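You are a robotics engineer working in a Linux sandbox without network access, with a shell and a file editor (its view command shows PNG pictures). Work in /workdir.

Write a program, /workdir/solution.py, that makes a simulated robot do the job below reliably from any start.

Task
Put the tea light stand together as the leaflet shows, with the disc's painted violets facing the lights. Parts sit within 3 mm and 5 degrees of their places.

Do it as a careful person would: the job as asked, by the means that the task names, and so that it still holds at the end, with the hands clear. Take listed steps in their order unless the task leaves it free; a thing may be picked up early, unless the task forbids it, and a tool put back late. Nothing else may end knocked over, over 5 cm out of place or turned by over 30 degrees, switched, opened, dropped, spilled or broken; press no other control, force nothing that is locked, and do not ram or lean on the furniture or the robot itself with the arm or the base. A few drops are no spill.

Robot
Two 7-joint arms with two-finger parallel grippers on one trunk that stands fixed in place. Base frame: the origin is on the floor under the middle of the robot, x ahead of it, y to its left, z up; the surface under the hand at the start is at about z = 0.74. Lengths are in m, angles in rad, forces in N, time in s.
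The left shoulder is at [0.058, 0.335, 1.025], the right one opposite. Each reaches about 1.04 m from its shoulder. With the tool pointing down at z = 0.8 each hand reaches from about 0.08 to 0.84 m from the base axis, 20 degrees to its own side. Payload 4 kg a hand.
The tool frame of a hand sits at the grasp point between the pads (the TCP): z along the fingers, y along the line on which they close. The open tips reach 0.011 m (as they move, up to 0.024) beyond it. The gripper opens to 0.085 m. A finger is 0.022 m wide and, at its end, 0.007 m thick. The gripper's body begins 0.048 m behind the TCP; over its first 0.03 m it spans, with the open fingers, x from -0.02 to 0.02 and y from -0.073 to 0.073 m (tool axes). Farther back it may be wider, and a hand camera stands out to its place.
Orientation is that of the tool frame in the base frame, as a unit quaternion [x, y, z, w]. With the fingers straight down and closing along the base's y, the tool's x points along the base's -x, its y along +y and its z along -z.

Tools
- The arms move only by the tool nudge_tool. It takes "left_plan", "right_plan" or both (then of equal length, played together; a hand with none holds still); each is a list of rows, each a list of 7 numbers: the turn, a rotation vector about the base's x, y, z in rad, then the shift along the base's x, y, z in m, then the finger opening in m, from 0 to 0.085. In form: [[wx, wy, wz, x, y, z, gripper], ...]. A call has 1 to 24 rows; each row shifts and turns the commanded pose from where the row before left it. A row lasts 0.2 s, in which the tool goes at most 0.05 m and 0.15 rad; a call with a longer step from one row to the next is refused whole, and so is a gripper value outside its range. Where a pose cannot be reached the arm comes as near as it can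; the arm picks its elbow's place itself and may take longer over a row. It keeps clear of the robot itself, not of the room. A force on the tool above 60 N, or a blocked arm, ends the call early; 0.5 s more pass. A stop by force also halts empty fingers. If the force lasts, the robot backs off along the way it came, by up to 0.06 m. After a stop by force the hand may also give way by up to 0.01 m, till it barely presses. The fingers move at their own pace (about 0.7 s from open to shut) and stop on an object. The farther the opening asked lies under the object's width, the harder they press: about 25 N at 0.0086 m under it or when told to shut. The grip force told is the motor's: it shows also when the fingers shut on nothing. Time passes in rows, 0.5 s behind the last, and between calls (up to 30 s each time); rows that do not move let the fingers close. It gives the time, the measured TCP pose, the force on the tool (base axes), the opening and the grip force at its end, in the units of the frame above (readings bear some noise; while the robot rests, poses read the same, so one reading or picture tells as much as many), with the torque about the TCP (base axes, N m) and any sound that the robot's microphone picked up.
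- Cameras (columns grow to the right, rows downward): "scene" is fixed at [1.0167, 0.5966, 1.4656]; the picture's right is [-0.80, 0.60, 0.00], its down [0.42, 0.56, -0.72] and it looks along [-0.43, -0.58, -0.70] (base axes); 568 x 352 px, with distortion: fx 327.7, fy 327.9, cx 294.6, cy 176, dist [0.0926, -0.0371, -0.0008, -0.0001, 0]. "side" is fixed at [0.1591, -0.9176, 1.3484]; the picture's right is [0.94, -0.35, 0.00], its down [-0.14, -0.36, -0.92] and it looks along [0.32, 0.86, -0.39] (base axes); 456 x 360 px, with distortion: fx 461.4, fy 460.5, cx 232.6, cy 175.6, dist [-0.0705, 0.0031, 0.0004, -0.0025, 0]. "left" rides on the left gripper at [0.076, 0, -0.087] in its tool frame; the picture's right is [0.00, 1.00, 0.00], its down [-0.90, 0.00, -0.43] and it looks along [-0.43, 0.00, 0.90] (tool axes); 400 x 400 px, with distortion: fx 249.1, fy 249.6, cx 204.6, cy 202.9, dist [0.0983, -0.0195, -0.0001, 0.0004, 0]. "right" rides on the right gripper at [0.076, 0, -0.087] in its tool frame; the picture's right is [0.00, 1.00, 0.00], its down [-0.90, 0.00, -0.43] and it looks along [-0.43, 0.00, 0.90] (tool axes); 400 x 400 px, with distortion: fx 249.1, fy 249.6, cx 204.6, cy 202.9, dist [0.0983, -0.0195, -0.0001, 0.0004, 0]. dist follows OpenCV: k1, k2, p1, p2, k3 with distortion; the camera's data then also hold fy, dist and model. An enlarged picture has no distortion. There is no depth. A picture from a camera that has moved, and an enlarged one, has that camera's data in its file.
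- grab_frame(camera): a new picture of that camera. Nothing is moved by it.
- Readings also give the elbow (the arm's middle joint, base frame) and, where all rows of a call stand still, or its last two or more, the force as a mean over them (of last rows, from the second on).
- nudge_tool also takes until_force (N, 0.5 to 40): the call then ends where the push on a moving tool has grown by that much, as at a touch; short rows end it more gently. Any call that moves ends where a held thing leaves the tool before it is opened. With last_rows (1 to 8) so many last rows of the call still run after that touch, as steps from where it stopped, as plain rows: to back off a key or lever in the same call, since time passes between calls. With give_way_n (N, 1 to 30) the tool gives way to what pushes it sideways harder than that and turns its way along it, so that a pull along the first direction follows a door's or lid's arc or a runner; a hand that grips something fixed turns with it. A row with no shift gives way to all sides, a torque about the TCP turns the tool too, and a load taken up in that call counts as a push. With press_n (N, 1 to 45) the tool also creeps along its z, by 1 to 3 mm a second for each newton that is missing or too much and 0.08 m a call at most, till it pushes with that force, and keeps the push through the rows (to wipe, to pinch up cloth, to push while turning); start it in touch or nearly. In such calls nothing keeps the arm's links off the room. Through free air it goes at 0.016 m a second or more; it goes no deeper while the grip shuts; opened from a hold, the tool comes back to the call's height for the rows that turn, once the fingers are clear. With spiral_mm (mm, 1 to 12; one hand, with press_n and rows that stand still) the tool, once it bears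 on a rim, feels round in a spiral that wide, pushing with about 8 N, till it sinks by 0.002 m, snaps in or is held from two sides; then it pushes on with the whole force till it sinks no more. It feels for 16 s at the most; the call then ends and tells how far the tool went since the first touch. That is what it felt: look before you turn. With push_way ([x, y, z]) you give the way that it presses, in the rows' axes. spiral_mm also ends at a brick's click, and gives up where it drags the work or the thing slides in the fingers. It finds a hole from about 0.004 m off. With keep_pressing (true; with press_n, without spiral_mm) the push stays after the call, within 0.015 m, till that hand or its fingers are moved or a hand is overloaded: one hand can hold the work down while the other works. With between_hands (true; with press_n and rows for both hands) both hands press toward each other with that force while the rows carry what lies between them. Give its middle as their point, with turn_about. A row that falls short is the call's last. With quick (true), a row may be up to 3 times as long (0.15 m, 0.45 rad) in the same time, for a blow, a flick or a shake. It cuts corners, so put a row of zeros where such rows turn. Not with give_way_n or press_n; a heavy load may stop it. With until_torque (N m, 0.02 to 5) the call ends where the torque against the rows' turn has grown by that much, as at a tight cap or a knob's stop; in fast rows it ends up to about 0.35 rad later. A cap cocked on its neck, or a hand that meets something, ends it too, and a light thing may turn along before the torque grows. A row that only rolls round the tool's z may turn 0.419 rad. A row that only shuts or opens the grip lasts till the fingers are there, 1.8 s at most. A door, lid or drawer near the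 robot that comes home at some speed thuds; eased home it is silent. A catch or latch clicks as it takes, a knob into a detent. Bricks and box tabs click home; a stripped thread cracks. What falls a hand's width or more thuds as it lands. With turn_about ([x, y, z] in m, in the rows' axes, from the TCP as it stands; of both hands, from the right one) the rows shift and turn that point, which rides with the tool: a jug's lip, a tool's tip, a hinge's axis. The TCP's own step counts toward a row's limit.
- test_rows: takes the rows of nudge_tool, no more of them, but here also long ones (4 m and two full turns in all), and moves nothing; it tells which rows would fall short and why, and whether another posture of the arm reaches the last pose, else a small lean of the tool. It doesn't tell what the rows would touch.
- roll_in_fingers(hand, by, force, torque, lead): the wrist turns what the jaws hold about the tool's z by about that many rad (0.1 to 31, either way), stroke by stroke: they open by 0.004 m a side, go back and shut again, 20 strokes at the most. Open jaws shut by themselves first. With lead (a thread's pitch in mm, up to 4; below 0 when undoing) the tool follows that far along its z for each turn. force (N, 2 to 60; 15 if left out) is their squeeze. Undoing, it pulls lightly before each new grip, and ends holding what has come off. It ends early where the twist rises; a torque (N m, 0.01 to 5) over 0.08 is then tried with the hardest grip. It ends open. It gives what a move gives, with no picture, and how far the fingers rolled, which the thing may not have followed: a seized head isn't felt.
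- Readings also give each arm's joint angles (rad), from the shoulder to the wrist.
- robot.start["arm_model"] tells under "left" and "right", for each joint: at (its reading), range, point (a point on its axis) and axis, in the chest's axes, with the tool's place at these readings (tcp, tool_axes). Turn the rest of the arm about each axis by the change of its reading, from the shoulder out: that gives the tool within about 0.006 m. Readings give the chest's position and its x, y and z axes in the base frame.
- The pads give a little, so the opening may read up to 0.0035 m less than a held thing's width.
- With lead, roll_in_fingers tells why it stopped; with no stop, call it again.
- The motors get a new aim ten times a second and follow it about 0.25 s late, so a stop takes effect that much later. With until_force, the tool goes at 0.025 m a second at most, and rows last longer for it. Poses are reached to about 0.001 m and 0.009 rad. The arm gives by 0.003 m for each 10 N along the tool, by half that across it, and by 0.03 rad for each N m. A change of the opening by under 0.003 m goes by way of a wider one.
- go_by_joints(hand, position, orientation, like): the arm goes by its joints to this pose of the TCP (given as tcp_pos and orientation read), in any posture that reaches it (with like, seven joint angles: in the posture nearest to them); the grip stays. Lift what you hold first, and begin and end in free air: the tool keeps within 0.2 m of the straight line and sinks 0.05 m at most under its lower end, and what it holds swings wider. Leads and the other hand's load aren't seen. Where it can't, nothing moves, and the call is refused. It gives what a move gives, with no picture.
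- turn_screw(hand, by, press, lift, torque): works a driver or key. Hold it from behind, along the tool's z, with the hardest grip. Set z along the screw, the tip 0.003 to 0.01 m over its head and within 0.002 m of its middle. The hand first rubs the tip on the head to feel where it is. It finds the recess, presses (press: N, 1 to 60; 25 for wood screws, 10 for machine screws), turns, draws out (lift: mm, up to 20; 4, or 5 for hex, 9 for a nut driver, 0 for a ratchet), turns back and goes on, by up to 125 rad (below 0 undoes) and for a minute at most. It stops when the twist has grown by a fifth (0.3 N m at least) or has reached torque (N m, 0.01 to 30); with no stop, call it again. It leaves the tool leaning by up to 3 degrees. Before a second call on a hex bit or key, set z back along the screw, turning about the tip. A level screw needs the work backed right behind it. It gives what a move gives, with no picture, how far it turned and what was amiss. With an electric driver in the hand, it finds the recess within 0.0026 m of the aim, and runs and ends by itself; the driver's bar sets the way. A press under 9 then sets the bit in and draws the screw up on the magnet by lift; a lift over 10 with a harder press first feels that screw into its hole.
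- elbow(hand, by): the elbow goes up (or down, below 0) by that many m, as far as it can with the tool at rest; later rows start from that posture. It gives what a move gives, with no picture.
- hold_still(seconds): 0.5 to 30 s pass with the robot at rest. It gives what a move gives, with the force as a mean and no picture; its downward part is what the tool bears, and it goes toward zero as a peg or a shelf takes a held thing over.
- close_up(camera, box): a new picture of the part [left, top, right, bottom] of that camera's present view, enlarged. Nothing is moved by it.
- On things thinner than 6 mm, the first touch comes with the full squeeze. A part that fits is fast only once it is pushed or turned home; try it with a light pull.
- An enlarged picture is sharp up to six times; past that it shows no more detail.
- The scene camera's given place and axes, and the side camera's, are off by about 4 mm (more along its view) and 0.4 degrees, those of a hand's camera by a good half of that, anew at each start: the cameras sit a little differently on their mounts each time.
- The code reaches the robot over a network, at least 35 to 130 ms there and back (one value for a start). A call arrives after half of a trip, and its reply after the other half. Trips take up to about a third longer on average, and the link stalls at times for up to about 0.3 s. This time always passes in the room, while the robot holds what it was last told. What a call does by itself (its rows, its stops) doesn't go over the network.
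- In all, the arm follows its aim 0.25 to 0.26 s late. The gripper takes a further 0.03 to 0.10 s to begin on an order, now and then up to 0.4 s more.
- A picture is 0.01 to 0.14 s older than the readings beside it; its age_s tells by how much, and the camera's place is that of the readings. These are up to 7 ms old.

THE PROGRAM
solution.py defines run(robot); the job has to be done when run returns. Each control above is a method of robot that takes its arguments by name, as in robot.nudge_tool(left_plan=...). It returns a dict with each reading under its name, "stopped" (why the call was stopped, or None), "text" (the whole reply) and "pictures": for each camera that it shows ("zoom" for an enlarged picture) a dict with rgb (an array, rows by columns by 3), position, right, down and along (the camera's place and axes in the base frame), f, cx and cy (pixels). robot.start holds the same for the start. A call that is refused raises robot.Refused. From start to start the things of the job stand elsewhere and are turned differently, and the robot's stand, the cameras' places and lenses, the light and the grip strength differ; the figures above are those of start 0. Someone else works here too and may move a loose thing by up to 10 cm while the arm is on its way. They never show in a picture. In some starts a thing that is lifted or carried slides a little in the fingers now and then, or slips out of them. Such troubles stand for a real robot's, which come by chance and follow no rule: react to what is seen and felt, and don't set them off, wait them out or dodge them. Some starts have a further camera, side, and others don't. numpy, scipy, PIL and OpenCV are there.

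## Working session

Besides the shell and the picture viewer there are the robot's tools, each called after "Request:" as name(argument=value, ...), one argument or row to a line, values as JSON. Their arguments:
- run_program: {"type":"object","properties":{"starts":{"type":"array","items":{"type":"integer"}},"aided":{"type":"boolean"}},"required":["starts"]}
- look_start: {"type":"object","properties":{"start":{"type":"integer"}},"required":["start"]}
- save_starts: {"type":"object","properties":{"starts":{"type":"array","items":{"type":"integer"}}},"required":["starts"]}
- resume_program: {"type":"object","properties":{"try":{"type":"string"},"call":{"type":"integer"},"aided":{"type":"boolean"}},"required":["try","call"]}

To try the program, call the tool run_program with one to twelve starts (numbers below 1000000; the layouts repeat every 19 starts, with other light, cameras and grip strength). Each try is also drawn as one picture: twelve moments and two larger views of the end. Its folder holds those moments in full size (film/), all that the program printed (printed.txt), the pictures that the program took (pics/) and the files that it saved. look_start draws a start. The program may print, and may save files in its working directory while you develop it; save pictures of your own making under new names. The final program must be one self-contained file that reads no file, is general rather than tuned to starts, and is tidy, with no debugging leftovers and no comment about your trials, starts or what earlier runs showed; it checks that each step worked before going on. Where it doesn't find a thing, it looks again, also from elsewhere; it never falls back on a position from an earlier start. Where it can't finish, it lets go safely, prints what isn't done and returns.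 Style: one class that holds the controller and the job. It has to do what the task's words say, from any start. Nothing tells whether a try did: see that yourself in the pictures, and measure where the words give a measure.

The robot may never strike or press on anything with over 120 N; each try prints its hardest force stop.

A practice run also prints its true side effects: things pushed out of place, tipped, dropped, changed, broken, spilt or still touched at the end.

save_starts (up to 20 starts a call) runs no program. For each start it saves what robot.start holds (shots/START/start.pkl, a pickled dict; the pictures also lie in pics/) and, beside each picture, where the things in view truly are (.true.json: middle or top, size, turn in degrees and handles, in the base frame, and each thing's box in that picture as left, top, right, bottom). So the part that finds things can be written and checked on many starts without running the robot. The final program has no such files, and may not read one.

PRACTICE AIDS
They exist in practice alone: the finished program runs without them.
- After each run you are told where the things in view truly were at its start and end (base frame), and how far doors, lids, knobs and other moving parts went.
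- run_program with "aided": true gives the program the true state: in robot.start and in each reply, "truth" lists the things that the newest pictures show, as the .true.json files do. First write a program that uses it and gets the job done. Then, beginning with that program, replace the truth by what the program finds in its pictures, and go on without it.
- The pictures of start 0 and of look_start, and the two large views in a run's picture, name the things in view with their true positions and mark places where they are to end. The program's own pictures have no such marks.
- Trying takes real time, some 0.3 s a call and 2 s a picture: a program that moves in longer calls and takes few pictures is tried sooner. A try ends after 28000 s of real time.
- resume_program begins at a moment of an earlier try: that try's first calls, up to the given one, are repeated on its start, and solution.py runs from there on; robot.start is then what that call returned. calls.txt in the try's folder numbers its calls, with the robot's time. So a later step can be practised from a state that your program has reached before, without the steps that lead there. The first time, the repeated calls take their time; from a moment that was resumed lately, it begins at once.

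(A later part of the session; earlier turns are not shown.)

```bash
cd /workdir && cat src/b_parts.py
```

```text
# ---------------------------------------------------------------- the parts

# Stand: origin in the middle of its top, x along the slot, y from the recesses toward the slot.
STAND_HALF = np.array([0.1, 0.06, 0.015])
RECESSES = [np.array([side * 0.056, -0.02, 0.0]) for side in (-1, 1)]
SLOT = np.array([0.0, 0.04, 0.0])
RINGS = [circle(recess - 0.007 * Z, 0.0206, "grey", "ridge", 0.0008) for recess in RECESSES]
BORES = [circle(recess - 0.001 * Z, 0.0269, "grey", "rise") for recess in RECESSES]
SLOT_LINE = [line(SLOT - [0.04, 0, 0.0006], SLOT + [0.04, 0, -0.0006], Y, "grey", "groove", 0.0012, 40)]
EDGES = [line(middle + along, middle - along, outward, "wood", "fall", 0.0005, 12)
         for outward, along in ((X, 0.045 * Y), (-X, 0.045 * Y), (Y, 0.085 * X), (-Y, 0.085 * X))
         for middle in (outward * (STAND_HALF + 0.0004) - 0.0005 * Z, outward * (STAND_HALF - 0.0004) - 0.029 * Z)]
STAND_OUTLINE = RINGS + BORES + SLOT_LINE + EDGES

# A part reaches `height` below its origin and sits `sunk` deep in the stand. The fingers come at it with `opening`,
# close to `width` on the point `pivot` below the origin, and reach `bite` beyond that point.
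# Lights and chimneys: origin in the middle of the upper rim, z up the axis.
LIGHT = SimpleNamespace(name="tea light", radius=0.019, height=0.022, sunk=0.012, view_distance=0.13,
                        opening=0.058, width=0.038, pivot=0.0055, bite=0.0045, least_support=0.45,
                        outline=[circle(0 * Z, 0.01853, "wax", "fall", 0.0004, 72)],
                        held_outline=[circle(0 * Z, 0.0184, "wax", "fall", 0.0004, 72)])
CHIMNEY = SimpleNamespace(name="chimney", radius=0.026, height=0.065, sunk=0.012, view_distance=0.09,
                          opening=0.072, width=0.052, pivot=0.026, bite=0.014, least_support=0.3,
                          outline=[circle(0 * Z, 0.02462, "grey", "groove", 0.0012, 72)],
                          held_outline=[circle(0 * Z, radius, "grey", "step", 0.0002, 72) for radius in (0.0235, 0.026)])

# Disc: origin in its middle, the violets facing -y, z up as in the leaflet, with the half flower beside it.
HALF_FLOWER = -0.25
DISC = SimpleNamespace(name="disc", radius=0.06, height=0.06, sunk=0.019, view_distance=0.12,
                       opening=0.03, width=0.0012, pivot=0.0, bite=-0.003,
                       outline=[circle(face * Y, 0.06, "grey", "rise", count=90, turn=np.pi / 2 * X)
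                                for face in (-0.0006, 0.0006)])
DEEPEST_SEEN = 0.043
HOLDER_HALF = np.array([0.065, 0.035, 0.016])
LEAFLET = SimpleNamespace(width=0.42, height=0.265, slope=1.78)

# Edges of the open finger pads, in the tool frame.
PADS = [line(np.multiply(start, mirror), np.multiply(end, mirror), outward * mirror, "grey", profile, 0.0002)
        for mirror in ([1, 1, 1], [1, -1, 1])
        for start, end, outward, profile in [
            ([-0.011, 0.0427, -0.025], [-0.011, 0.0427, 0.004], -Y, "rise"),
            ([-0.006, 0.0424, 0.0102], [0.006, 0.0424, 0.0102], -Y, "rise"),
            ([0.011, 0.0493, -0.025], [0.011, 0.0493, -0.002], Y, "fall"),
            ([0.011, 0.0442, -0.025], [0.011, 0.0442, 0.004], -Y, "fall"),
            ([0.011, 0.0448, -0.0267], [0.011, 0.0482, -0.0267], -Z, "fall"),
            ([-0.011, 0.043, -0.0267], [-0.011, 0.047, -0.0267], -Z, "rise"),
            ([0.011, 0.043, 0.0072], [0.011, 0.047, 0.0072], Z, "rise")]]


def fit_mount(views):
    """How the camera sits on its mount, from pictures of the open fingers."""
    def tool_of(parameters, view):
        return view.pose @ inverse(CAMERA @ frame(parameters[:3], parameters[3:]))

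    parameters, support = fit(views, PADS, tool_of, [0.002] * 3 + [0.003] * 3,
                              [0.006, 0.004, 0.002, 0.001, 0.0005, 0.0005])
    return frame(parameters[:3], parameters[3:]), support.min()


# ---------------------------------------------------------------- searching the table

CELL = 0.002
CELLS = np.stack(np.meshgrid(np.arange(0.2, 1.02, CELL), np.arange(-0.6, 0.66, CELL), indexing="ij"), axis=-1)


def colour_cast(pictures, table):
    """The colour in which a camera shows the grey table."""
    colours = []
    for picture in pictures:
        view = make_view(picture)
        spots = np.array([[x, y, table] for x in np.arange(0.34, 0.7, 0.01) for y in np.arange(-0.4, 0.5, 0.01)])
        pixels = project(view, spots)[0]
        columns, rows = pixels[in_picture(view, pixels)].astype(int).T
        colours.append(picture["rgb"][rows, columns] + 1.0)
    colours = np.vstack(colours)
    colours /= colours.mean(axis=1, keepdims=True)
    blueness = colours[:, 2] - colours[:, 0]
    return np.median(colours[blueness >= np.percentile(blueness, 35)], axis=0)


def plan_view(view, image, height):
    """An image of a view laid onto a level plane, with the mask of the cells that it covers."""
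    pixels = project(view, np.dstack([CELLS, np.full(CELLS.shape[:2], height)]))[0]
    return sample(image, pixels), in_picture(view, pixels).astype(np.float32)


def mosaic(views, image_of, height):
    layers = [plan_view(view, image_of(view).astype(np.float32), height) for view in views]
    return sum(image * mask for image, mask in layers) / np.maximum(sum(mask for _, mask in layers), 1)


def kernel_cells(reach):
    steps = CELL * np.arange(-round(reach / CELL), round(reach / CELL) + 1)
    return np.stack(np.meshgrid(steps, steps, indexing="ij"), axis=-1)


def average_over(image, mask):
    return cv2.filter2D(image, -1, (mask / mask.sum()).astype(np.float32), borderType=cv2.BORDER_REPLICATE)


def ring_average(image, inner, outer):
    radius = norm(kernel_cells(outer))
    return average_over(image, (radius >= inner) & (radius <= outer))


def peaks(score, count, spacing, least):
    """The cells of the highest separate peaks."""
    score, found = score.copy(), []
    while len(found) < count and score.max() > least:
        found.append(np.unravel_index(score.argmax(), score.shape))
        score[norm(CELLS - CELLS[found[-1]]) < spacing] = least
    return found


def dark_lines(view, point, width):
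    """How much darker than both its sides each pixel is, for lines up to a width near a point."""
    size = int(np.clip(width * project(view, point)[1], 3, 60)) | 1
    element = cv2.getStructuringElement(cv2.MORPH_ELLIPSE, (size, size))
    return cv2.morphologyEx(cv2.GaussianBlur(view.grey, (0, 0), 0.6), cv2.MORPH_BLACKHAT, element)


def is_wood(view):
    return (view.wood > 0.25) & (view.lilac < 0.02)


def in_front_of(leaflet):
    """The mask of the cells that the leaflet doesn't cover or hide."""
    if leaflet is None:
        return np.ones(CELLS.shape[:2], bool)
    local = apply(inverse(leaflet), np.insert(CELLS, 2, 0, axis=-1))
    return (local[..., 0] < 0) | (np.abs(local[..., 1]) > LEAFLET.width / 2)


def stand_outline_shows(view, pose, points):
    """Which points can be seen, and which of each side's upper and lower edge outlines the wood."""
    outside = np.sign(points) * (np.abs(points) > STAND_HALF - 0.002) * [1, 1, 0]
    side_shows = ((apply(inverse(pose), view.pose[:3, 3]) - points) * outside).sum(axis=1) > 0
    outlines = side_shows == (points[:, 2] < -STAND_HALF[2])
    return outlines & ~view.hidden(apply(pose, points)) if view.hidden else outlines


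def fit_stand(views, guess, rise=0.001):
    return fit_pose(views, STAND_OUTLINE, guess, [0.01, 0.01, rise, FIXED, FIXED, 0.1], REACHES[1:], stand_outline_shows)


def fit_stand_and_aim(views, guess, aim_slack):
    """Fits the stand together with a small turn of the camera about the finger pads, which they can't tell."""
    pads = frame(apply(inverse(CAMERA), -0.008 * Z))

    def aim_of(parameters):
        return pads @ frame(turn=[*parameters[4:], 0]) @ inverse(pads)

    def stand_of(parameters):
        return guess @ frame(parameters[:3], parameters[3] * Z)

    def pose_of(parameters, view):
        return view.pose @ inverse(view.pose @ aim_of(parameters)) @ stand_of(parameters)

    parameters, support = fit(views, STAND_OUTLINE, pose_of, [0.01, 0.01, 0.003, 0.1, aim_slack, aim_slack],
                              REACHES, stand_outline_shows)
    return stand_of(parameters), aim_of(parameters), support.mean()


def find_stand(views, table, free, last_pose=None):
    """The stand is the wooden top with two dark rings at the right distance and a slot beside them."""
    if last_pose is not None:
        near = views_of(views, last_pose[:3, 3], -0.03)
        if support_of(near, EDGES, last_pose) > 0.6:
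            return last_pose
    top = table + 2 * STAND_HALF[2]
    wood = mosaic(views, is_wood, top)
    dark = mosaic(views, lambda view: np.minimum(dark_lines(view, ground_point(view, top), 0.018), 0.5), top)
    score = (ring_average(dark, 0.02, 0.027) - ring_average(dark, 0.03, 0.037)) * ring_average(wood, 0.03, 0.037) ** 2
    holes = [np.append(CELLS[cell], top) for cell in peaks(score * free, 8, 0.03, 0.04)]
    best, best_support = None, 0.45
    for first, second in permutations(holes, 2):
        if abs(norm(second - first) - norm(RECESSES[1] - RECESSES[0])) < 0.01:
            guess = frame((first + second) / 2, azimuth(second - first) * Z) @ frame(-RECESSES[0][1] * Y)
            near = views_of(views, guess[:3, 3], -0.03)
            pose, _ = fit_stand(near, guess)
            support = min(support_of(near, features, pose) for features in (BORES[:1], BORES[1:], SLOT_LINE))
            if support > best_support:
                best, best_support = pose, support
    return best


def support_of(views, features, pose, reach=0.003):
    """The share of an outline that the views show where a pose puts it."""
    hits = [find_feature(view, pose, feature, reach) for view in views for feature in features]
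    return sum((hit.seen & hit.found).sum() for hit in hits) / max(sum(hit.seen.sum() for hit in hits), 20)


def ground_point(view, height):
    """Where the middle of a picture meets a level plane."""
    ray = rays(view, view.size / 2)
    return view.pose[:3, 3] + ray * (height - view.pose[2, 3]) / min(ray[2], -0.1)


def views_of(views, point, margin=0.0):
    """The views that have a point in the picture, with a margin around it."""
    def shows(view):
        pixel, scale = project(view, point)
        return scale < 1e5 and (pixel > margin * scale).all() and (pixel < view.size - margin * scale).all()

    return [view for view in views if shows(view)]


def rim_response(view, kind, point):
    if kind is LIGHT:
        return view.pale_wax
    return np.minimum(dark_lines(view, point, 0.005), 0.3)


def spot_rounds(views, kind, table, free):
    """Places that may be the upper rim of a light or a chimney, the likeliest first."""
    height = table + kind.height + 0.005
    scores = []
    for view in views:
        image, mask = plan_view(view, rim_response(view, kind, ground_point(view, height)), height)
        inside, outside = ((0, 0.016), (0.022, 0.028)) if kind is LIGHT else ((0.021, 0.029), (0.032, 0.04))
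        if kind is LIGHT:
            score = ring_average(image, *inside) - ring_average(image, *outside)
            score -= 2 * np.sqrt(np.maximum(ring_average(image ** 2, 0, 0.012) - ring_average(image, 0, 0.012) ** 2, 0))
        else:
            score = ring_average(image, *inside) - 0.7 * (ring_average(image, *outside) + ring_average(image, 0, 0.016))
        scores.append(score * (ring_average(mask, 0, kind.radius) > 0.8))
    least = 0.15 if kind is LIGHT else 0.008
    return [np.append(CELLS[cell], height) for cell in peaks(np.max(scores, axis=0) * free, 8, 0.025, least)]


def search_round(views, kind, spot, span, rise):
    """The best of a grid of places and leans of a light or chimney around a spot."""
    leans = [0 * Z] + [lean * way for lean in (0.15, 0.3, 0.45) for way in unit_circle(round(lean * 40))]
    steps = np.arange(-span, span + 1e-6, 0.0025)
    places = spot + np.array([[x, y, z] for x in steps for y in steps for z in np.arange(-rise, rise + 1e-6, 0.004)])
    rims = np.array([unit_circle(20) @ rotation(lean).T for lean in leans], np.float32)
    total = np.zeros((len(places), len(leans)))
    for view in views:
        image = cv2.GaussianBlur(rim_response(view, kind, spot), (0, 0), 0.0012 * project(view, spot)[1])
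        for radius, sign in ((0.0165, 1), (0.021, -1)) if kind is LIGHT else ((0.025, 1),):
            shape = project(view, spot + radius * rims)[0] - project(view, spot)[0]
            middles, scales = project(view, places)
            scales = np.float32(scales / project(view, spot)[1])
            total += sign * sample(image, np.float32(middles)[:, None, None]
                                   + scales[:, None, None, None] * np.float32(shape)).mean(axis=-1)
    place, lean = np.unravel_index(total.argmax(), total.shape)
    return frame(places[place], leans[lean])


def fit_round(views, kind, guess, slack=(0.01, 0.01, 0.01, 0.2, 0.2)):
    return fit_pose(views, kind.outline, guess, [*slack, FIXED], REACHES[2:])


def looks_like_wax(views, pose):
    spots = apply(pose, np.vstack([radius * unit_circle(12) for radius in (0.008, 0.012, 0.015)]))
    lilac, grey = np.swapaxes([[sample(image, project(view, spots)[0]) for image in (view.lilac, view.grey)]
                               for view in views], 0, 1)
    return np.median(lilac, axis=1).max() > 0.015 and grey.std(axis=1).min() < 0.07


def find_rounds(views, kind, ground, free):
    """The poses of the lights or chimneys that stand at a height, with their support, the surest first."""
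    found = []
    for spot in spot_rounds(views, kind, ground, free):
        near = views_of(views, spot, 0.7 * kind.radius)
        if near:
            pose, support = fit_round(near, kind, search_round(near, kind, spot, 0.01, 0.008))
            support = (support.mean() + support.max()) / 2
            if (support > kind.least_support and pose[2, 3] > ground + kind.height - 0.008 and lean_of(pose) < 0.75
                    and (kind is CHIMNEY or looks_like_wax(near, pose))):
                found.append((pose, support))
    return sorted(found, key=lambda entry: -entry[1])


def measure_round(views, kind, guess):
    """The pose of a light or chimney from close views, or None. One that hardly leans stands flat."""
    pose, support = best_of(fit_round(views, kind, start) for start in
                            (guess, search_round(views, kind, guess[:3, 3], 0.0125, 0.008)))
    if support.mean() < 0.45 or support.min() < 0.25:
        return None
    if lean_of(pose) < 0.085:
        pose, _ = fit_round(views, kind, frame(pose[:3, 3]), (0.01, 0.01, 0.01, FIXED, FIXED))
    return pose


def search_held_round(view, kind, tool, expected):
    """The likeliest ways in which a light or chimney may have slid and turned between the pads."""
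    slides = [[x, 0, z] for z in np.arange(-0.003, kind.pivot + kind.bite + 0.003, 0.0015)
              for x in np.arange(-0.018, 0.0181, 0.0015) if abs(x) < 0.006 + 0.6 * z]
    places = expected[:3, 3] + slides @ tool[:3, :3].T
    turns = np.outer(np.linspace(-0.36, 0.36, 19), tool[:3, 1])
    rims = np.array([unit_circle(32) @ (rotation(turn) @ expected[:3, :3]).T for turn in turns])

    def ring(image, radius):
        return sample(image, project(view, places[:, None, None] + radius * rims)[0])

    if kind is LIGHT:
        score = (ring(view.wax, 0.0177) - ring(view.wax, 0.0195)).mean(axis=-1)
    else:
        inside, rim, outside = (ring(view.grey, radius) for radius in (0.0221, 0.0246, 0.0271))
        score = (np.minimum(np.minimum(np.abs(inside - rim), np.abs(outside - rim)), 0.25)
                 * (np.abs(rim - np.median(rim, axis=-1, keepdims=True)) < 0.2)).mean(axis=-1)
    for place, turn in zip(*np.unravel_index(np.argsort(-score, axis=None)[:4], score.shape)):
        yield frame(places[place], turns[turn]) @ shifted(expected, -expected[:3, 3])


def fit_held_round(view, kind, tool, expected):
    """Where a light or chimney is in the fingers."""
    def fit_from(guess):
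        return fit_pose([view], kind.held_outline, guess, [0.003, 0.003, 0.003, 0.05, 0.05, FIXED], CLOSE_REACHES)

    pose, support = best_of(map(fit_from, chain([expected], search_held_round(view, kind, tool, expected))), 0.8)
    return pose if support[0] > 0.5 else expected


def disc_silhouette(view, pose, points):
    """Which points of the disc's two edges outline it in a view, leaving out what a slot hides."""
    sight = apply(inverse(pose), view.pose[:3, 3]) - points
    rim_faces_camera = (sight * points * [1, 0, 1]).sum(axis=1) > 0
    return (rim_faces_camera == (sight[:, 1] * points[:, 1] < 0)) & (points @ pose[2, :3] > -0.025)


def fit_disc(views, guess):
    return fit_pose(views, DISC.outline, guess, [0.01, 0.01, 0.003, 0.06, FIXED, 0.1], REACHES, disc_silhouette)


def search_disc(views, guess):
    return best_of(fit_disc(views, guess @ frame(along * X, turn * Z))
                   for turn in (0, -0.14, 0.14) for along in (0, -0.012, 0.012))


def find_disc(views, table, free):
    """The disc is an upright circle with a dark rim, standing in a wooden block."""
    def darkness(view):
        lines = dark_lines(view, ground_point(view, table), 0.01)
        return cv2.dilate(np.clip(np.maximum(lines, np.median(view.grey) - view.grey - 0.3), 0, 0.3), np.ones((5, 5)))

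    middle = table + 0.07
    rim = [(0.057 * np.cos(angle), mosaic(views, darkness, middle + 0.057 * np.sin(angle)))
           for angle in (-0.1, 0.35, 0.7, 1.05, 1.4)]
    wood = ring_average(mosaic(views, is_wood, table + 2 * HOLDER_HALF[2]), 0, 0.05)
    yaws = np.arange(0, np.pi, 0.07)

    def along(image, yaw, by):
        return np.roll(image, np.round(by / CELL * np.array([np.cos(yaw), np.sin(yaw)])).astype(int), (0, 1))

    scores = np.array([sum(along(image, yaw, side * reach) - along(image, yaw, side * (0.05 + reach / 3))
                           for reach, image in rim for side in (-1, 1)) for yaw in yaws])
    for cell in peaks(scores.max(axis=0) * (wood > 0.1) * free, 3, 0.04, 0.5):
        guess = frame(np.append(CELLS[cell], middle), yaws[scores[:, cell[0], cell[1]].argmax()] * Z)
        near = views_of(views, guess[:3, 3], -0.02)
        if near:
            pose, support = search_disc(near, guess)
            if np.sort(support)[-2:].mean() > 0.55:
                return pose
    return None


def measure_disc(views, guess):
    """The pose of the disc from close views of both faces, or None. The leaves tell its front, the half flower its top."""
    pose, support = search_disc(views, guess)
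    if support.mean() < 0.5:
        return None
    ways = unit_circle(120)[:, [1, 2, 0]]
    spots = np.array([radius * ways for radius in np.arange(0.024, 0.0561, 0.002)])
    greenness = [np.mean(sample(view.leaf, project(view, apply(pose, spots))[0]) > 0.08) for view in views]
    front = views[int(np.argmax(greenness))]
    if max(greenness) < 0.015:
        return None
    if apply(inverse(pose), front.pose[:3, 3])[1] > 0:
        pose = pose @ frame(turn=np.pi * Z)
    petals = (sample(front.lilac, project(front, apply(pose, spots[-4:-1]))[0]) > 0.08).mean(axis=0)
    way = petals * (ways @ pose[2, :3] > -0.6) @ ways
    roll = np.arctan2(way[0], way[2]) - HALF_FLOWER
    return pose @ frame(turn=roll * Y) if abs(roll) > 0.3 else pose


def fit_held_disc(view, tool, expected):
    """Where a held disc has slid down to; beyond DEEPEST_SEEN from the TCP it is at least that far.

    The camera sees the disc edge-on, as a line between the fingers. The ray along which it ends touches the rim.
    """
    angles = np.linspace(0.88, 1.09, 140)
    probes = (apply(inverse(tool), view.pose[:3, 3]) * [1, 0, 1]
              + 0.115 * np.column_stack([-np.sin(angles), 0 * angles, np.cos(angles)]))
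    grey = cv2.GaussianBlur(view.grey, (0, 0), 1.2)
    middle, *sides = (sample(grey, project(view, apply(tool, probes + side * Y))[0]) for side in (0, -0.0014, 0.0014))
    contrast = np.maximum((sides - middle).min(axis=0), (middle - sides).min(axis=0))
    end = angles[np.cumsum(np.clip(contrast, 0, 0.14) - 0.06).argmax()]
    inward = tool[:3, :3] @ [np.cos(end), 0, np.sin(end)]
    return shifted(expected, (DISC.radius - inward @ (expected - view.pose)[:3, 3]) / inward[2] * Z)


def bare_table(views, table):
    """For each cell of the bare table, how far it is from anything else: a thing, an edge, or what wasn't seen."""
    def plain(view):
        grey = cv2.medianBlur(np.uint8(np.clip(80 * (view.grey - 4), 0, 255)), 9)
        steps = cv2.morphologyEx(grey, cv2.MORPH_GRADIENT, np.ones((7, 7)))
        return (steps < 7) & (np.abs(cv2.blur(view.wood, (9, 9))) < 0.15)

    room = CELL * cv2.distanceTransform(np.uint8(mosaic(views, plain, table) > 0.7), cv2.DIST_L2, 5)
    patches = cv2.connectedComponents(np.uint8(room > 0.008))[1]
    sizes = np.bincount(patches.ravel(), weights=room.ravel() > 0.008)
    return room * (patches == sizes.argmax())


def printed_points(views):
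    """Places of the marks that two views share."""
    sift, matcher, marks, points = cv2.SIFT_create(500), cv2.BFMatcher(), [], [np.zeros((0, 3))]
    for view in views:
        keys, codes = sift.detectAndCompute(np.uint8(np.clip(np.exp(view.grey) / 3 - 30, 0, 255)), None)
        if len(keys) > 30:
            marks.append((view.pose[:3, 3], rays(view, np.array([key.pt for key in keys])), codes))
    for (first, first_rays, first_codes), (second, second_rays, second_codes) in combinations(marks, 2):
        pairs = np.array([(best.queryIdx, best.trainIdx) for best, runner_up
                          in matcher.knnMatch(first_codes, second_codes, 2) if best.distance < 0.75 * runner_up.distance])
        if len(pairs) and norm(second - first) > 0.05:
            one, other = first_rays[pairs[:, 0]], second_rays[pairs[:, 1]]
            across = np.cross(one, other)
            depth = (np.cross(second - first, other) * across).sum(axis=1) / (norm(across) ** 2 + 1e-12)
            meet = (np.abs(across @ (second - first)) < 0.003 * norm(across)) & (depth > 0.15) & (depth < 0.9)
            points.append(first + one[meet] * depth[meet, None])
    return np.vstack(points)


def find_leaflet(views, table):
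    """The leaflet is the steep printed plane of cream paper. Its frame lies mid-foot, x pointing behind it."""
    points = printed_points(views)
    points = points[points[:, 2] > table + 0.01]
    if len(points) < 20:
        return None
    feet = []
    for yaw in np.arange(-1.2, 1.2, 0.01):
        local = apply(frame(turn=-yaw * Z), points)
        depth = local[:, 0] - (local[:, 2] - table) / LEAFLET.slope
        ordered = np.sort(depth)
        foot = ordered[(np.searchsorted(ordered, ordered + 0.008) - np.arange(len(depth))).argmax()] + 0.004
        feet.append((yaw, foot, local[np.abs(depth - foot) <= 0.0041, 1]))
    yaw, foot, marks = max(feet, key=lambda entry: len(entry[2]))
    if len(marks) < 20:
        return None
    plane = frame(turn=yaw * Z) @ frame([foot, np.median(marks), table])
    steps = np.linspace(-LEAFLET.width, LEAFLET.width, 201)
    spots = apply(plane, [[[height / LEAFLET.slope, step, height] for step in steps] for height in np.arange(0.01, 0.13, 0.01)])
    paper = np.zeros(len(steps))
    for view in views:
        pixels = project(view, spots)[0]
        paper += (np.sign(sample(view.wood, pixels) - 0.06) * in_picture(view, pixels)).mean(axis=0)
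    return plane @ frame(steps[np.convolve(np.clip(paper, -0.5, 0.5), np.ones(101), "same").argmax()] * Y)
```

```bash
cd /workdir && cat src/c_plan.py
```

```text
# ---------------------------------------------------------------- reach and clearance

RELEASE_HEIGHT, RELEASE_GAP = 0.002, 0.012
HEADROOM = 0.034


def arm_shape(hand, tools):
    """For tool poses, with the elbow up: the strain (0 at ease, over 1 out of reach) and the twist of the wrist."""
    wrist = tools[..., :3, 3] - WRIST_TO_TCP * tools[..., :3, 2] - SHOULDER[hand]
    span, level = norm(wrist), norm(wrist[..., :2])
    rise = np.arctan2(wrist[..., 2], level) + np.arccos(
        np.clip((UPPER_ARM ** 2 + span ** 2 - FOREARM ** 2) / (2 * UPPER_ARM * span), -1, 1))
    elbow = UPPER_ARM * ((np.cos(rise) / level)[..., None] * wrist * [1, 1, 0] + np.sin(rise)[..., None] * Z)
    forearm = np.einsum("...i,...ij->...j", wrist - elbow, tools[..., :3, :3])
    bend = np.arctan2(norm(forearm[..., :2]), forearm[..., 2])
    twist = np.arctan2(forearm[..., 1], forearm[..., 0])
    strain = np.max([0 * span, (span - 0.68) / 0.042, (rise - 1.3) / 0.15, (bend - 1.75) / 0.2, (0.55 - bend) / 0.2,
                     (np.abs(twist) - 2.05) / 0.5], axis=0)
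    return strain, twist


def block(pose, half, top, radius=0.0):
    """An obstacle: everything below a level rectangle whose outline is widened by a radius."""
    return [*pose[:2, 3], azimuth(pose[:3, 0]), *half[:2], radius, top]


def blocks_of(kind, pose):
    if kind is DISC:
        level = frame(pose[:3, 3], (azimuth(pose[:3, 1]) - np.pi / 2) * Z)
        return [block(level, (DISC.radius * np.cos(angle), 0.003), pose[2, 3] + DISC.radius * np.sin(angle + 0.3))
                for angle in (0.1, 0.4, 0.7, 1.0, 1.27)]
    return [block(pose @ frame(-depth * Z), (0, 0), pose[2, 3] + kind.radius * np.sin(lean_of(pose)), kind.radius)
            for depth in np.linspace(0, kind.height, 3)]


def hand_balls(opening):
    """The hand as balls (x, y, z, radius) in the tool frame: body, camera and fingers."""
    tip, pad = tip_reach(opening), opening / 2
    balls = [(0, 0, z, 0.045) for z in (-0.11, -0.15, -0.2, -0.25, -0.3)]
    balls += [(-0.04, 0, -0.09, 0.015), (0.083, 0, -0.1, 0.024)]
    for side in (-1, 1):
        balls += [(x, side * (pad + 0.0035), tip - back, 0.004)
                  for x in (-0.0075, 0, 0.0075) for back in (0.004, 0.012, 0.02, 0.028)]
        balls += [(0, side * (pad + 0.01), tip - 0.04, 0.013), (0, side * (pad + 0.014), tip - 0.06, 0.019),
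                  (0, side * 0.05, -0.075, 0.023), (0.06, side * 0.025, -0.16, 0.03)]
    return np.array(balls)


def part_balls(kind, pose):
    if kind is DISC:
        middles = (DISC.radius - 0.007) * unit_circle(24)[:, [0, 2, 1]]
    else:
        middles = np.vstack([(kind.radius - 0.006) * unit_circle(9) - depth * Z
                             for depth in np.linspace(0.006, kind.height - 0.006, round(kind.height / 0.012))])
    return np.insert(apply(pose, middles), 3, 0.008, axis=1)


def place_balls(tools, balls):
    return balls[:, :3] @ np.swapaxes(tools[..., :3, :3], -1, -2) + tools[..., None, :3, 3]


def beside_and_above(points, blocks):
    """How far each point is beside and above each block."""
    east, north = points[..., None, 0] - blocks[:, 0], points[..., None, 1] - blocks[:, 1]
    cos, sin = np.cos(blocks[:, 2]), np.sin(blocks[:, 2])
    beside = np.hypot(np.maximum(np.abs(east * cos + north * sin) - blocks[:, 3], 0),
                      np.maximum(np.abs(north * cos - east * sin) - blocks[:, 4], 0)) - blocks[:, 5]
    return np.maximum(beside, 0), points[..., None, 2] - blocks[:, 6]


def awkwardness(hand, tools, opening, blocks):
    """A cost for each tool pose, infinite where the hand can't get there from above or would touch something."""
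    strain = np.maximum(arm_shape(hand, tools)[0], arm_shape(hand, shifted(tools, 0.06 * Z))[0])
    tilt = np.arccos(np.clip(-tools[..., 2, 2], -1, 1))
    possible = (strain < 1) & (tilt < 0.9)
    balls = hand_balls(opening)
    beside, above = beside_and_above(place_balls(tools[possible], balls), blocks)
    gaps = (np.hypot(beside, np.maximum(above, 0)) - balls[:, 3:]).min(axis=-2)
    cost = np.where(possible, strain + tilt + np.abs(tools[..., 2, 1]), np.inf)
    cost[possible] += np.where(gaps < 0.001, np.inf, 3 * np.maximum(1 - gaps / 0.02, 0) ** 2).sum(axis=-1)
    return cost


def rolls_of(kind, pose):
    """The frames that a part's symmetry makes alike for gripping, the first with its y axis level."""
    if kind is DISC:
        return np.array([pose, pose @ frame(turn=np.pi * Z)])
    level = frame(pose[:3, 3], azimuth(pose[:3, 2]) * Z) @ frame(turn=lean_of(pose) * Y)
    return np.array([level @ frame(turn=roll * Z) for roll in np.arange(24) * np.pi / 12])


def grasps_of(kind, pose):
    """Tool poses that grip a part, by pitch between the pads and by roll around the part."""
    pitches = [frame(-kind.pivot * Z, pitch * Y) @ DOWN @ frame((kind.bite - tip_reach(kind.width)) * Z)
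               for pitch in np.linspace(-0.8, 0.8, 11)]
    return rolls_of(kind, pose) @ np.array(pitches)[:, None]


def best_grasp(hand, kind, pose, goal, blocks):
    """The cost and tool pose of the best grip, as deep as there is room for, that takes a part to a goal."""
    for short in (0, 0.003, 0.005):
        grasps = grasps_of(kind, pose @ frame(short * Z))
        releases = grasps_of(kind, goal @ frame((short + RELEASE_HEIGHT) * Z))
        turning = np.abs(arm_shape(hand, grasps)[1][:, :, None] - arm_shape(hand, releases)[1][:, None])
        cost = (awkwardness(hand, grasps, kind.opening, blocks)[:, :, None] + 0.05 * turning + 1000 * short
                + awkwardness(hand, releases, kind.width + RELEASE_GAP, blocks)[:, None])
        if kind is DISC:
            cost[:, [0, 1], [1, 0]] = np.inf
        if cost.min() < np.inf:
            break
    return cost.min(), grasps[np.unravel_index(cost.argmin(), cost.shape)[:2]]


def viewpoints(hand, target, distance, blocks, sides=(1, 1)):
    """Two tool poses that point at a frame from above, with the camera well apart along its x or y (`sides`)."""
    outward = rotation(azimuth(target[:3, 3] - SHOULDER[hand]) * Z) @ -Y
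    lean = tilt_onto(target[:3, 2]) * 0.5 / max(lean_of(target), 0.5)
    tilts, yaws = map(np.ravel, np.meshgrid([0, 0.15, -0.15, 0.3, -0.3, 0.45, 0.6, 0.8], np.arange(24) * np.pi / 12))
    tools = np.array([frame(target[:3, 3], lean + tilt * outward) @ tool_pose(distance * Z, yaw)
                      for tilt, yaw in zip(tilts, yaws)])
    cameras = (inverse(target) @ tools @ CAMERA)[:, :3, 3]
    slants = cameras[:, :2] / norm(cameras)[:, None] * sides
    cost = awkwardness(hand, tools, OPEN, blocks) + 0.1 * arm_shape(hand, tools)[1] ** 2 + 3 * np.abs(tilts)
    cost[norm(slants) < 0.28] = np.inf
    pairs = np.where(norm(slants[:, None] - slants) > 0.5, cost[:, None] + cost + np.cos(yaws[:, None] - yaws), np.inf)
    if pairs.min() == np.inf:
        raise RuntimeError("there is no room for a close look")
    return tools[list(np.unravel_index(pairs.argmin(), pairs.shape))]


# ---------------------------------------------------------------- paths

def straight_path(hand, start, goal, count=2):
    """Stations (x, y, z, yaw, tilt) between two tool poses, turning the way that the wrist can follow."""
    def heading(tool):
        return azimuth(apply(tool, -WRIST_TO_TCP * Z) - SHOULDER[hand]) + arm_shape(hand, tool)[1]

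    (start_yaw, start_tilt), (goal_yaw, goal_tilt) = yaw_and_tilt(start), yaw_and_tilt(goal)
    roughly = start_yaw + heading(goal) - heading(start)
    return np.linspace([*start[:3, 3], start_yaw, *start_tilt],
                       [*goal[:3, 3], roughly + wrap(goal_yaw - roughly), *goal_tilt], count)


def poses_on(path):
    return np.array([tool_pose(station[:3], station[3], station[4:]) for station in path])


def clear_path(hand, start, goal, balls, blocks, floor):
    """A path from above the start to above the goal that goes over or round the blocks."""
    options = []
    for bow in (0, -0.04, 0.04, -0.08, 0.08, -0.13):
        path = straight_path(hand, start, goal, 61)
        path[:, 0] += bow * np.sin(np.linspace(0, np.pi, len(path)))
        beside, above = beside_and_above(place_balls(poses_on(path), balls), blocks)
        lift = np.where(beside < balls[:, 3:] + 0.016, balls[:, 3:] + HEADROOM - above, 0).max(axis=(1, 2))
        height = np.maximum(path[:, 2] + np.maximum(lift, 0), floor)
        path[:, 2] = np.minimum(np.maximum.accumulate(height), np.maximum.accumulate(height[::-1])[::-1])
        options.append((path[:, 2].max() + 0.15 * abs(bow) + 0.02 * arm_shape(hand, poses_on(path))[0].max() ** 4, path))
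    return min(options, key=lambda option: option[0])[1]


def rows_along(path, step):
    """Rows for nudge_tool, without the opening, that follow a path in steps of a given length."""
    moves = np.diff(path, axis=0)
    rows = np.maximum(norm(moves[:, :3]) / step, (np.abs(moves[:, 3]) + norm(moves[:, 4:])) / 0.14) + 1e-9
    rows = np.append(0, np.cumsum(rows))
    ticks = np.linspace(0, rows[-1], int(np.ceil(rows[-1])) + 1)
    poses = poses_on(np.column_stack([np.interp(ticks, rows, column) for column in path.T]))
    return [[*rotation_vector(after @ inverse(before)), *(after - before)[:3, 3]]
            for before, after in zip(poses, poses[1:])]
```

```bash
cd /workdir && sed -n 1,290p src/d_job.py
```

```text
# ---------------------------------------------------------------- the controller and the job

PARKING = {hand: tool_pose([0.42, 0.56 * side, 1.07], np.pi) for hand, side in SIDE.items()}
SURVEY_STATIONS = [(0.47, 0.35, 3.8, -0.1), (0.44, 0.24, 3.1, -0.1), (0.51, 0.2, 2.5, -0.1),  # x, y, yaw, tilt
                   (0.54, 0.34, 1.3, 0.35), (0.48, 0.04, 1.4, 0.4), (0.44, -0.12, 2.2, 0.55)]
SURVEY_BOXES = [(0, 10, 232, 242), (168, 10, 400, 242)]
FINGER_BOXES = [(20, 230, 150, 360), (255, 230, 385, 360)]
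HELD_DISC_BOX = (145, 280, 265, 400)
PAUSE = [[0] * 6]
MOST_STEPS, MOST_SETBACKS = 90, 14


class Assembler:
    """Does the job with one hand at a time, the other parked. A step that fails raises RuntimeError."""

    def __init__(self, robot):
        self.robot, self.readings = robot, robot.start
        self.arms = {hand: SimpleNamespace(opening=OPEN, offset=0 * Z, skew=np.eye(3), cast=np.ones(3),
                                           mount=np.eye(4), mount_support=0, aim_slack=0.004) for hand in SIDE}
        self.hand = "left"
        self.table = TABLE
        self.stand = self.stand_seen_by = self.holder = self.leaflet = self.room = None
        self.seats = [SimpleNamespace(kind=kind, pose=frame(place + (kind.height - kind.sunk) * Z), state="open", hand=None)
                      for kind, places in ((DISC, [SLOT]), (LIGHT, RECESSES), (CHIMNEY, RECESSES)) for place in places]
        self.loose = []
        self.load = None
        self.surveys, self.survey_due, self.setbacks = 0, True, 0

    # ------------------------------------------------------------ moving

    @property
    def arm(self):
        return self.arms[self.hand]

    def reading(self, name):
        return self.readings[f"{self.hand}_{name}"]

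    def reported_tool(self):
        return frame(self.reading("tcp_pos"), Rotation.from_quat(self.reading("orientation")).as_rotvec())

    def tool(self):
        """The tool's pose in the frame in which its camera's places are given."""
        pose = shifted(self.reported_tool(), self.arm.offset)
        pose[:3, :3] = self.arm.skew @ pose[:3, :3]
        return pose

    def play(self, rows, **guard):
        """Plays rows, and tells whether the guard ended them."""
        for first in range(0, len(rows), 24):
            plan = [[*map(float, row), self.arm.opening] for row in rows[first:first + 24]]
            self.readings = self.robot.nudge_tool(**{f"{self.hand}_plan": plan}, **guard)
            if self.load and (self.reading("width") < self.load.kind.width / 2
                              or "left the tool" in (self.readings["stopped"] or "")):
                name, self.load = self.load.kind.name, None
                raise RuntimeError(f"the {name} slipped out of the fingers")
            if self.readings["stopped"] and not guard:
                raise RuntimeError(self.readings["stopped"])
            if self.readings["stopped"]:
                return True
        return False

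    def grip(self, opening):
        self.arm.opening = opening
        self.play(2 * PAUSE)

    def step_to(self, goal, step):
        self.play(rows_along(straight_path(self.hand, self.tool(), goal), step) + PAUSE)

    def miss(self, goal):
        """How far the finger tips may be from where a tool pose puts them."""
        return apart(self.tool(), goal) + 0.1 * norm(rotation_vector(self.tool() @ inverse(goal)))

    def move(self, goal, step=0.025):
        for _ in range(3):
            if self.miss(goal) > 0.004:
                self.step_to(goal, step)

    def travel(self, goal, opening=OPEN):
        """Goes up, across and down to a pose, clear of everything. An empty hand takes the opening on the way."""
        start, step = self.tool(), 0.03 if self.load else 0.045
        balls = self.balls() if self.load else np.vstack([self.balls(), hand_balls(opening)])
        path = clear_path(self.hand, start, goal, balls, self.blocks(), self.table + (0 if self.load else 0.13))
        if path[0, 2] > start[2, 3] + 0.002:
            self.step_to(shifted(start, (path[0, 2] - start[2, 3]) * Z), 0.025)
        if not self.load:
            self.arm.opening = opening
        self.play(rows_along(path, step) + PAUSE)
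        if path[-1, 2] > goal[2, 3] + 0.002:
            self.move(poses_on(path[-1:])[0])
        self.move(goal)
        if self.miss(goal) > 0.02:
            raise RuntimeError("the arm fell short")

    def creep(self, stages, step, force):
        """Goes through poses until it touches something, and tells whether it did.

        The arm lands a little off at random, so its offset is averaged over the stages.
        """
        believed = self.tool()
        for count, stage in enumerate(stages, 2):
            if self.play(rows_along(straight_path(self.hand, believed, stage), step), until_force=force):
                return True
            believed = blend(stage, self.tool(), 1 / count)
        return False

    def use(self, hand):
        if hand != self.hand:
            self.travel(PARKING[self.hand])
            self.hand = hand

    def take_posture(self):
        """Raises the hand and parks it with the elbow up."""
        self.move(shifted(self.tool(), max(1.07 - self.tool()[2, 3], 0) * Z))
        place = PARKING[self.hand]
        try:
            self.readings = self.robot.go_by_joints(hand=self.hand, position=place[:3, 3].tolist(), like=ELBOW_UP,
                                                    orientation=Rotation.from_matrix(place[:3, :3]).as_quat().tolist())
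        except self.robot.Refused:
            self.travel(place)

    def balls(self):
        if self.load:
            return np.vstack([hand_balls(self.load.kind.width), part_balls(self.load.kind, self.load.in_hand)])
        return hand_balls(self.arm.opening)

    def blocks(self, without=None):
        """The obstacles, the table first."""
        blocks = [block(np.eye(4), (2, 2), self.table)]
        for pose, half in ((self.stand, STAND_HALF), (self.holder, HOLDER_HALF + 0.003)):
            if pose is not None:
                blocks.append(block(pose, half, self.table + 2 * half[2]))
        if self.leaflet is not None:
            blocks += [block(self.leaflet @ frame((height / LEAFLET.slope + 0.02) * X),
                             (0.035, LEAFLET.width / 2 + 0.01), self.table + height)
                       for height in np.linspace(0, LEAFLET.height, 11)[1:]]
        for part in self.loose:
            blocks += blocks_of(part.kind, part.pose) if part is not without else []
        for seat in self.seats:
            blocks += blocks_of(seat.kind, self.stand @ seat.pose) if seat.state != "open" and seat is not without else []
        return np.array(blocks)

    # ------------------------------------------------------------ looking

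    def picture(self, box):
        picture = self.robot.close_up(camera=self.hand, box=[int(round(edge)) for edge in box])["pictures"]["zoom"]
        seen, reported = camera_pose(picture) @ inverse(CAMERA), self.reported_tool()
        self.arm.offset, self.arm.skew = (seen - reported)[:3, 3], seen[:3, :3] @ reported[:3, :3].T
        return picture

    def zoom(self, box):
        return make_view(self.picture(box), self.arm.mount, self.arm.cast)

    def look(self, point, radius):
        """An enlarged view of what is within a radius of a point."""
        local = apply(inverse(self.tool() @ CAMERA @ self.arm.mount), point)
        slope = local[:2] / local[2]
        middle = LENS.middle + LENS.f * slope * (1 + LENS.k1 * norm(slope) ** 2 + LENS.k2 * norm(slope) ** 4)
        half = np.clip(LENS.f * radius / local[2], 34, LENS.size / 2)
        middle = np.clip(middle, half, LENS.size - half)
        return self.zoom([*(middle - half), *(middle + half)])

    def visit(self, target, distance, sides=(1, 1)):
        """Takes the camera to two sides of a target, and yields at each."""
        twist = arm_shape(self.hand, self.tool())[1]
        tools = viewpoints(self.hand, target, distance, self.blocks(), sides)
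        for tool in sorted(tools, key=lambda tool: abs(arm_shape(self.hand, tool)[1] - twist)):
            self.travel(tool)
            yield

    def sight_test(self):
        """A function that tells which points the hand, its load or a thing hides from the camera where it is now."""
        balls, blocks = self.balls(), self.blocks()[2:]
        middles, camera = place_balls(self.tool(), balls), (self.tool() @ CAMERA)[:3, 3]

        def hidden(points):
            probes = points + np.linspace(0.01, 0.65, 30)[:, None, None] * (camera - points)
            beside, above = beside_and_above(probes, blocks)
            return (((beside < 0.002) & (above < 0.001)).any(axis=(0, 2))
                    | (norm(probes[:, :, None] - middles) < balls[:, 3] + 0.003).any(axis=(0, 2)))

        return hidden

    def look_at_stand(self):
        view = self.look(self.stand[:3, 3], 0.12)
        view.hidden = self.sight_test()
        return view

    def measure_stand(self, views):
        stand, aim, support = fit_stand_and_aim(views, self.stand, self.arm.aim_slack)
        if support < 0.45:
            raise RuntimeError("the stand isn't where it was")
        self.arm.mount, self.arm.aim_slack = self.arm.mount @ aim, FIXED
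        self.stand, self.stand_seen_by, self.table = stand, self.hand, stand[2, 3] - 2 * STAND_HALF[2]

    def examine(self, kind, guess, with_stand=False):
        """The pose of a part from two close views, or None if it isn't there."""
        views, stand_views = [], []
        for _ in self.visit(guess, kind.view_distance, (0, 1) if kind is DISC else (1, 1)):
            views.append(self.look(guess[:3, 3], kind.radius + 0.027))
            stand_views += [self.look_at_stand()] if with_stand else []
        if with_stand:
            self.measure_stand(stand_views)
        return measure_disc(views, guess) if kind is DISC else measure_round(views, kind, guess)

    def sweep(self):
        """Views of this hand's half of the table, from other places each time."""
        side, pictures = SIDE[self.hand], []
        detour = 0.03 * min(self.surveys, 1) * (rotation(2.4 * self.surveys * Z) @ X + X)
        for x, y, yaw, tilt in SURVEY_STATIONS:
            self.travel(tool_pose(detour + [x, y * side, 1.07], yaw * side, -tilt * Y))
            pictures += [self.picture(box) for box in SURVEY_BOXES]
            if self.arm.mount_support < 0.75 and abs(y) < 0.21:
                mount, support = fit_mount([make_view(self.picture(box)) for box in FINGER_BOXES])
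                if support > self.arm.mount_support:
                    self.arm.mount, self.arm.mount_support, self.arm.aim_slack = mount, support, 0.004
        self.arm.cast = colour_cast(pictures, self.table)
        return [make_view(picture, self.arm.mount, self.arm.cast) for picture in pictures]

    def survey(self):
        """Finds everything on the table afresh."""
        views = []
        for self.hand in sorted(SIDE, key=lambda hand: hand != self.hand):
            self.take_posture()
        for hand in ("right", "left"):
            self.use(hand)
            views += self.sweep()
        self.surveys += 1
        leaflet = find_leaflet(views, self.table)
        self.leaflet = self.leaflet if leaflet is None else leaflet
        free = in_front_of(self.leaflet)
        stand = find_stand(views, self.table, free, self.stand)
        if stand is None:
            raise RuntimeError("the stand isn't in sight")
        self.stand, self.stand_seen_by, self.loose = stand, None, []
        if self.open_seats(DISC):
            disc = find_disc(views, self.table, free)
            if disc is not None:
                self.loose.append(SimpleNamespace(kind=DISC, pose=disc))
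                self.holder = self.holder if apart(disc, stand) < 0.09 else disc
        for kind in (LIGHT, CHIMNEY):
            self.loose += [SimpleNamespace(kind=kind, pose=pose) for pose in self.loose_rounds(views, kind, free)]
        self.room = bare_table(views, self.table)
        self.survey_due = len(self.loose) < len(self.open_seats()) and self.surveys % 2 == 1

    def loose_rounds(self, views, kind, free):
        """As many lights or chimneys as are still wanted, on the table or else astray on the stand."""
        seated = [self.stand @ seat.pose for seat in self.seats if seat.kind is kind and seat.state != "open"]
        found, wanted = [], len(self.open_seats(kind))
        for ground in (self.table, self.stand[2, 3] - 0.01):
            if sum(support > 0.55 for _, support in found) < wanted:
                for pose, support in find_rounds(views, kind, ground, free):
                    if all(apart(pose, other) > 0.03 for other in seated + [known for known, _ in found]):
                        found.append((pose, support))
        return [pose for pose, _ in sorted(found, key=lambda entry: -entry[1])[:wanted]]

    # ------------------------------------------------------------ deciding

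    def open_seats(self, kind=None):
        return [seat for seat in self.seats if seat.state == "open" and (kind is None or seat.kind is kind)]

    def best_hand(self, kind, pose, goal, blocks):
        return min((best_grasp(hand, kind, pose, goal, blocks)[0] + 0.3 * (hand != self.hand), hand) for hand in SIDE)

    def next_pair(self):
        """The next part in the leaflet's order and its seat, paired off so that the least regripping is needed."""
        kind = self.open_seats()[0].kind
        parts, seats = [part for part in self.loose if part.kind is kind], self.open_seats(kind)
        if not parts:
            raise RuntimeError(f"no {kind.name} is in sight")
        cost = np.minimum([[self.best_hand(kind, part.pose, self.stand @ seat.pose, self.blocks(part))[0]
                            for seat in seats] for part in parts], 30)
        pairs = min((list(enumerate(order)) for order in permutations(range(len(seats)), len(parts))),
                    key=lambda pairs: sum(cost[pair] for pair in pairs))
        part, seat = min(pairs, key=lambda pair: cost[pair])
        return parts[part], seats[seat]

    def stopovers(self, part, seat):
        """Poses on the bare table from which a hand can take a part to its seat, the best first."""
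        blocks, goal = self.blocks(part), self.stand @ seat.pose
        room = np.minimum(self.room, 0.07)
        score = (room > 0.04) * (CELLS[..., 0] > self.stand[0, 3] - 0.17) * (1 + 8 * room - norm(CELLS - goal[:2, 3]))
        for cell in peaks(score, 40, 0.04, 0.5):
            spot = frame([*CELLS[cell], self.table + part.kind.height])
            if (beside_and_above(spot[:3, 3], blocks[1:])[0].min() > 0.045
                    and self.best_hand(part.kind, spot, goal, blocks)[0] < np.inf):
                yield spot

    def route(self, part, seat):
```

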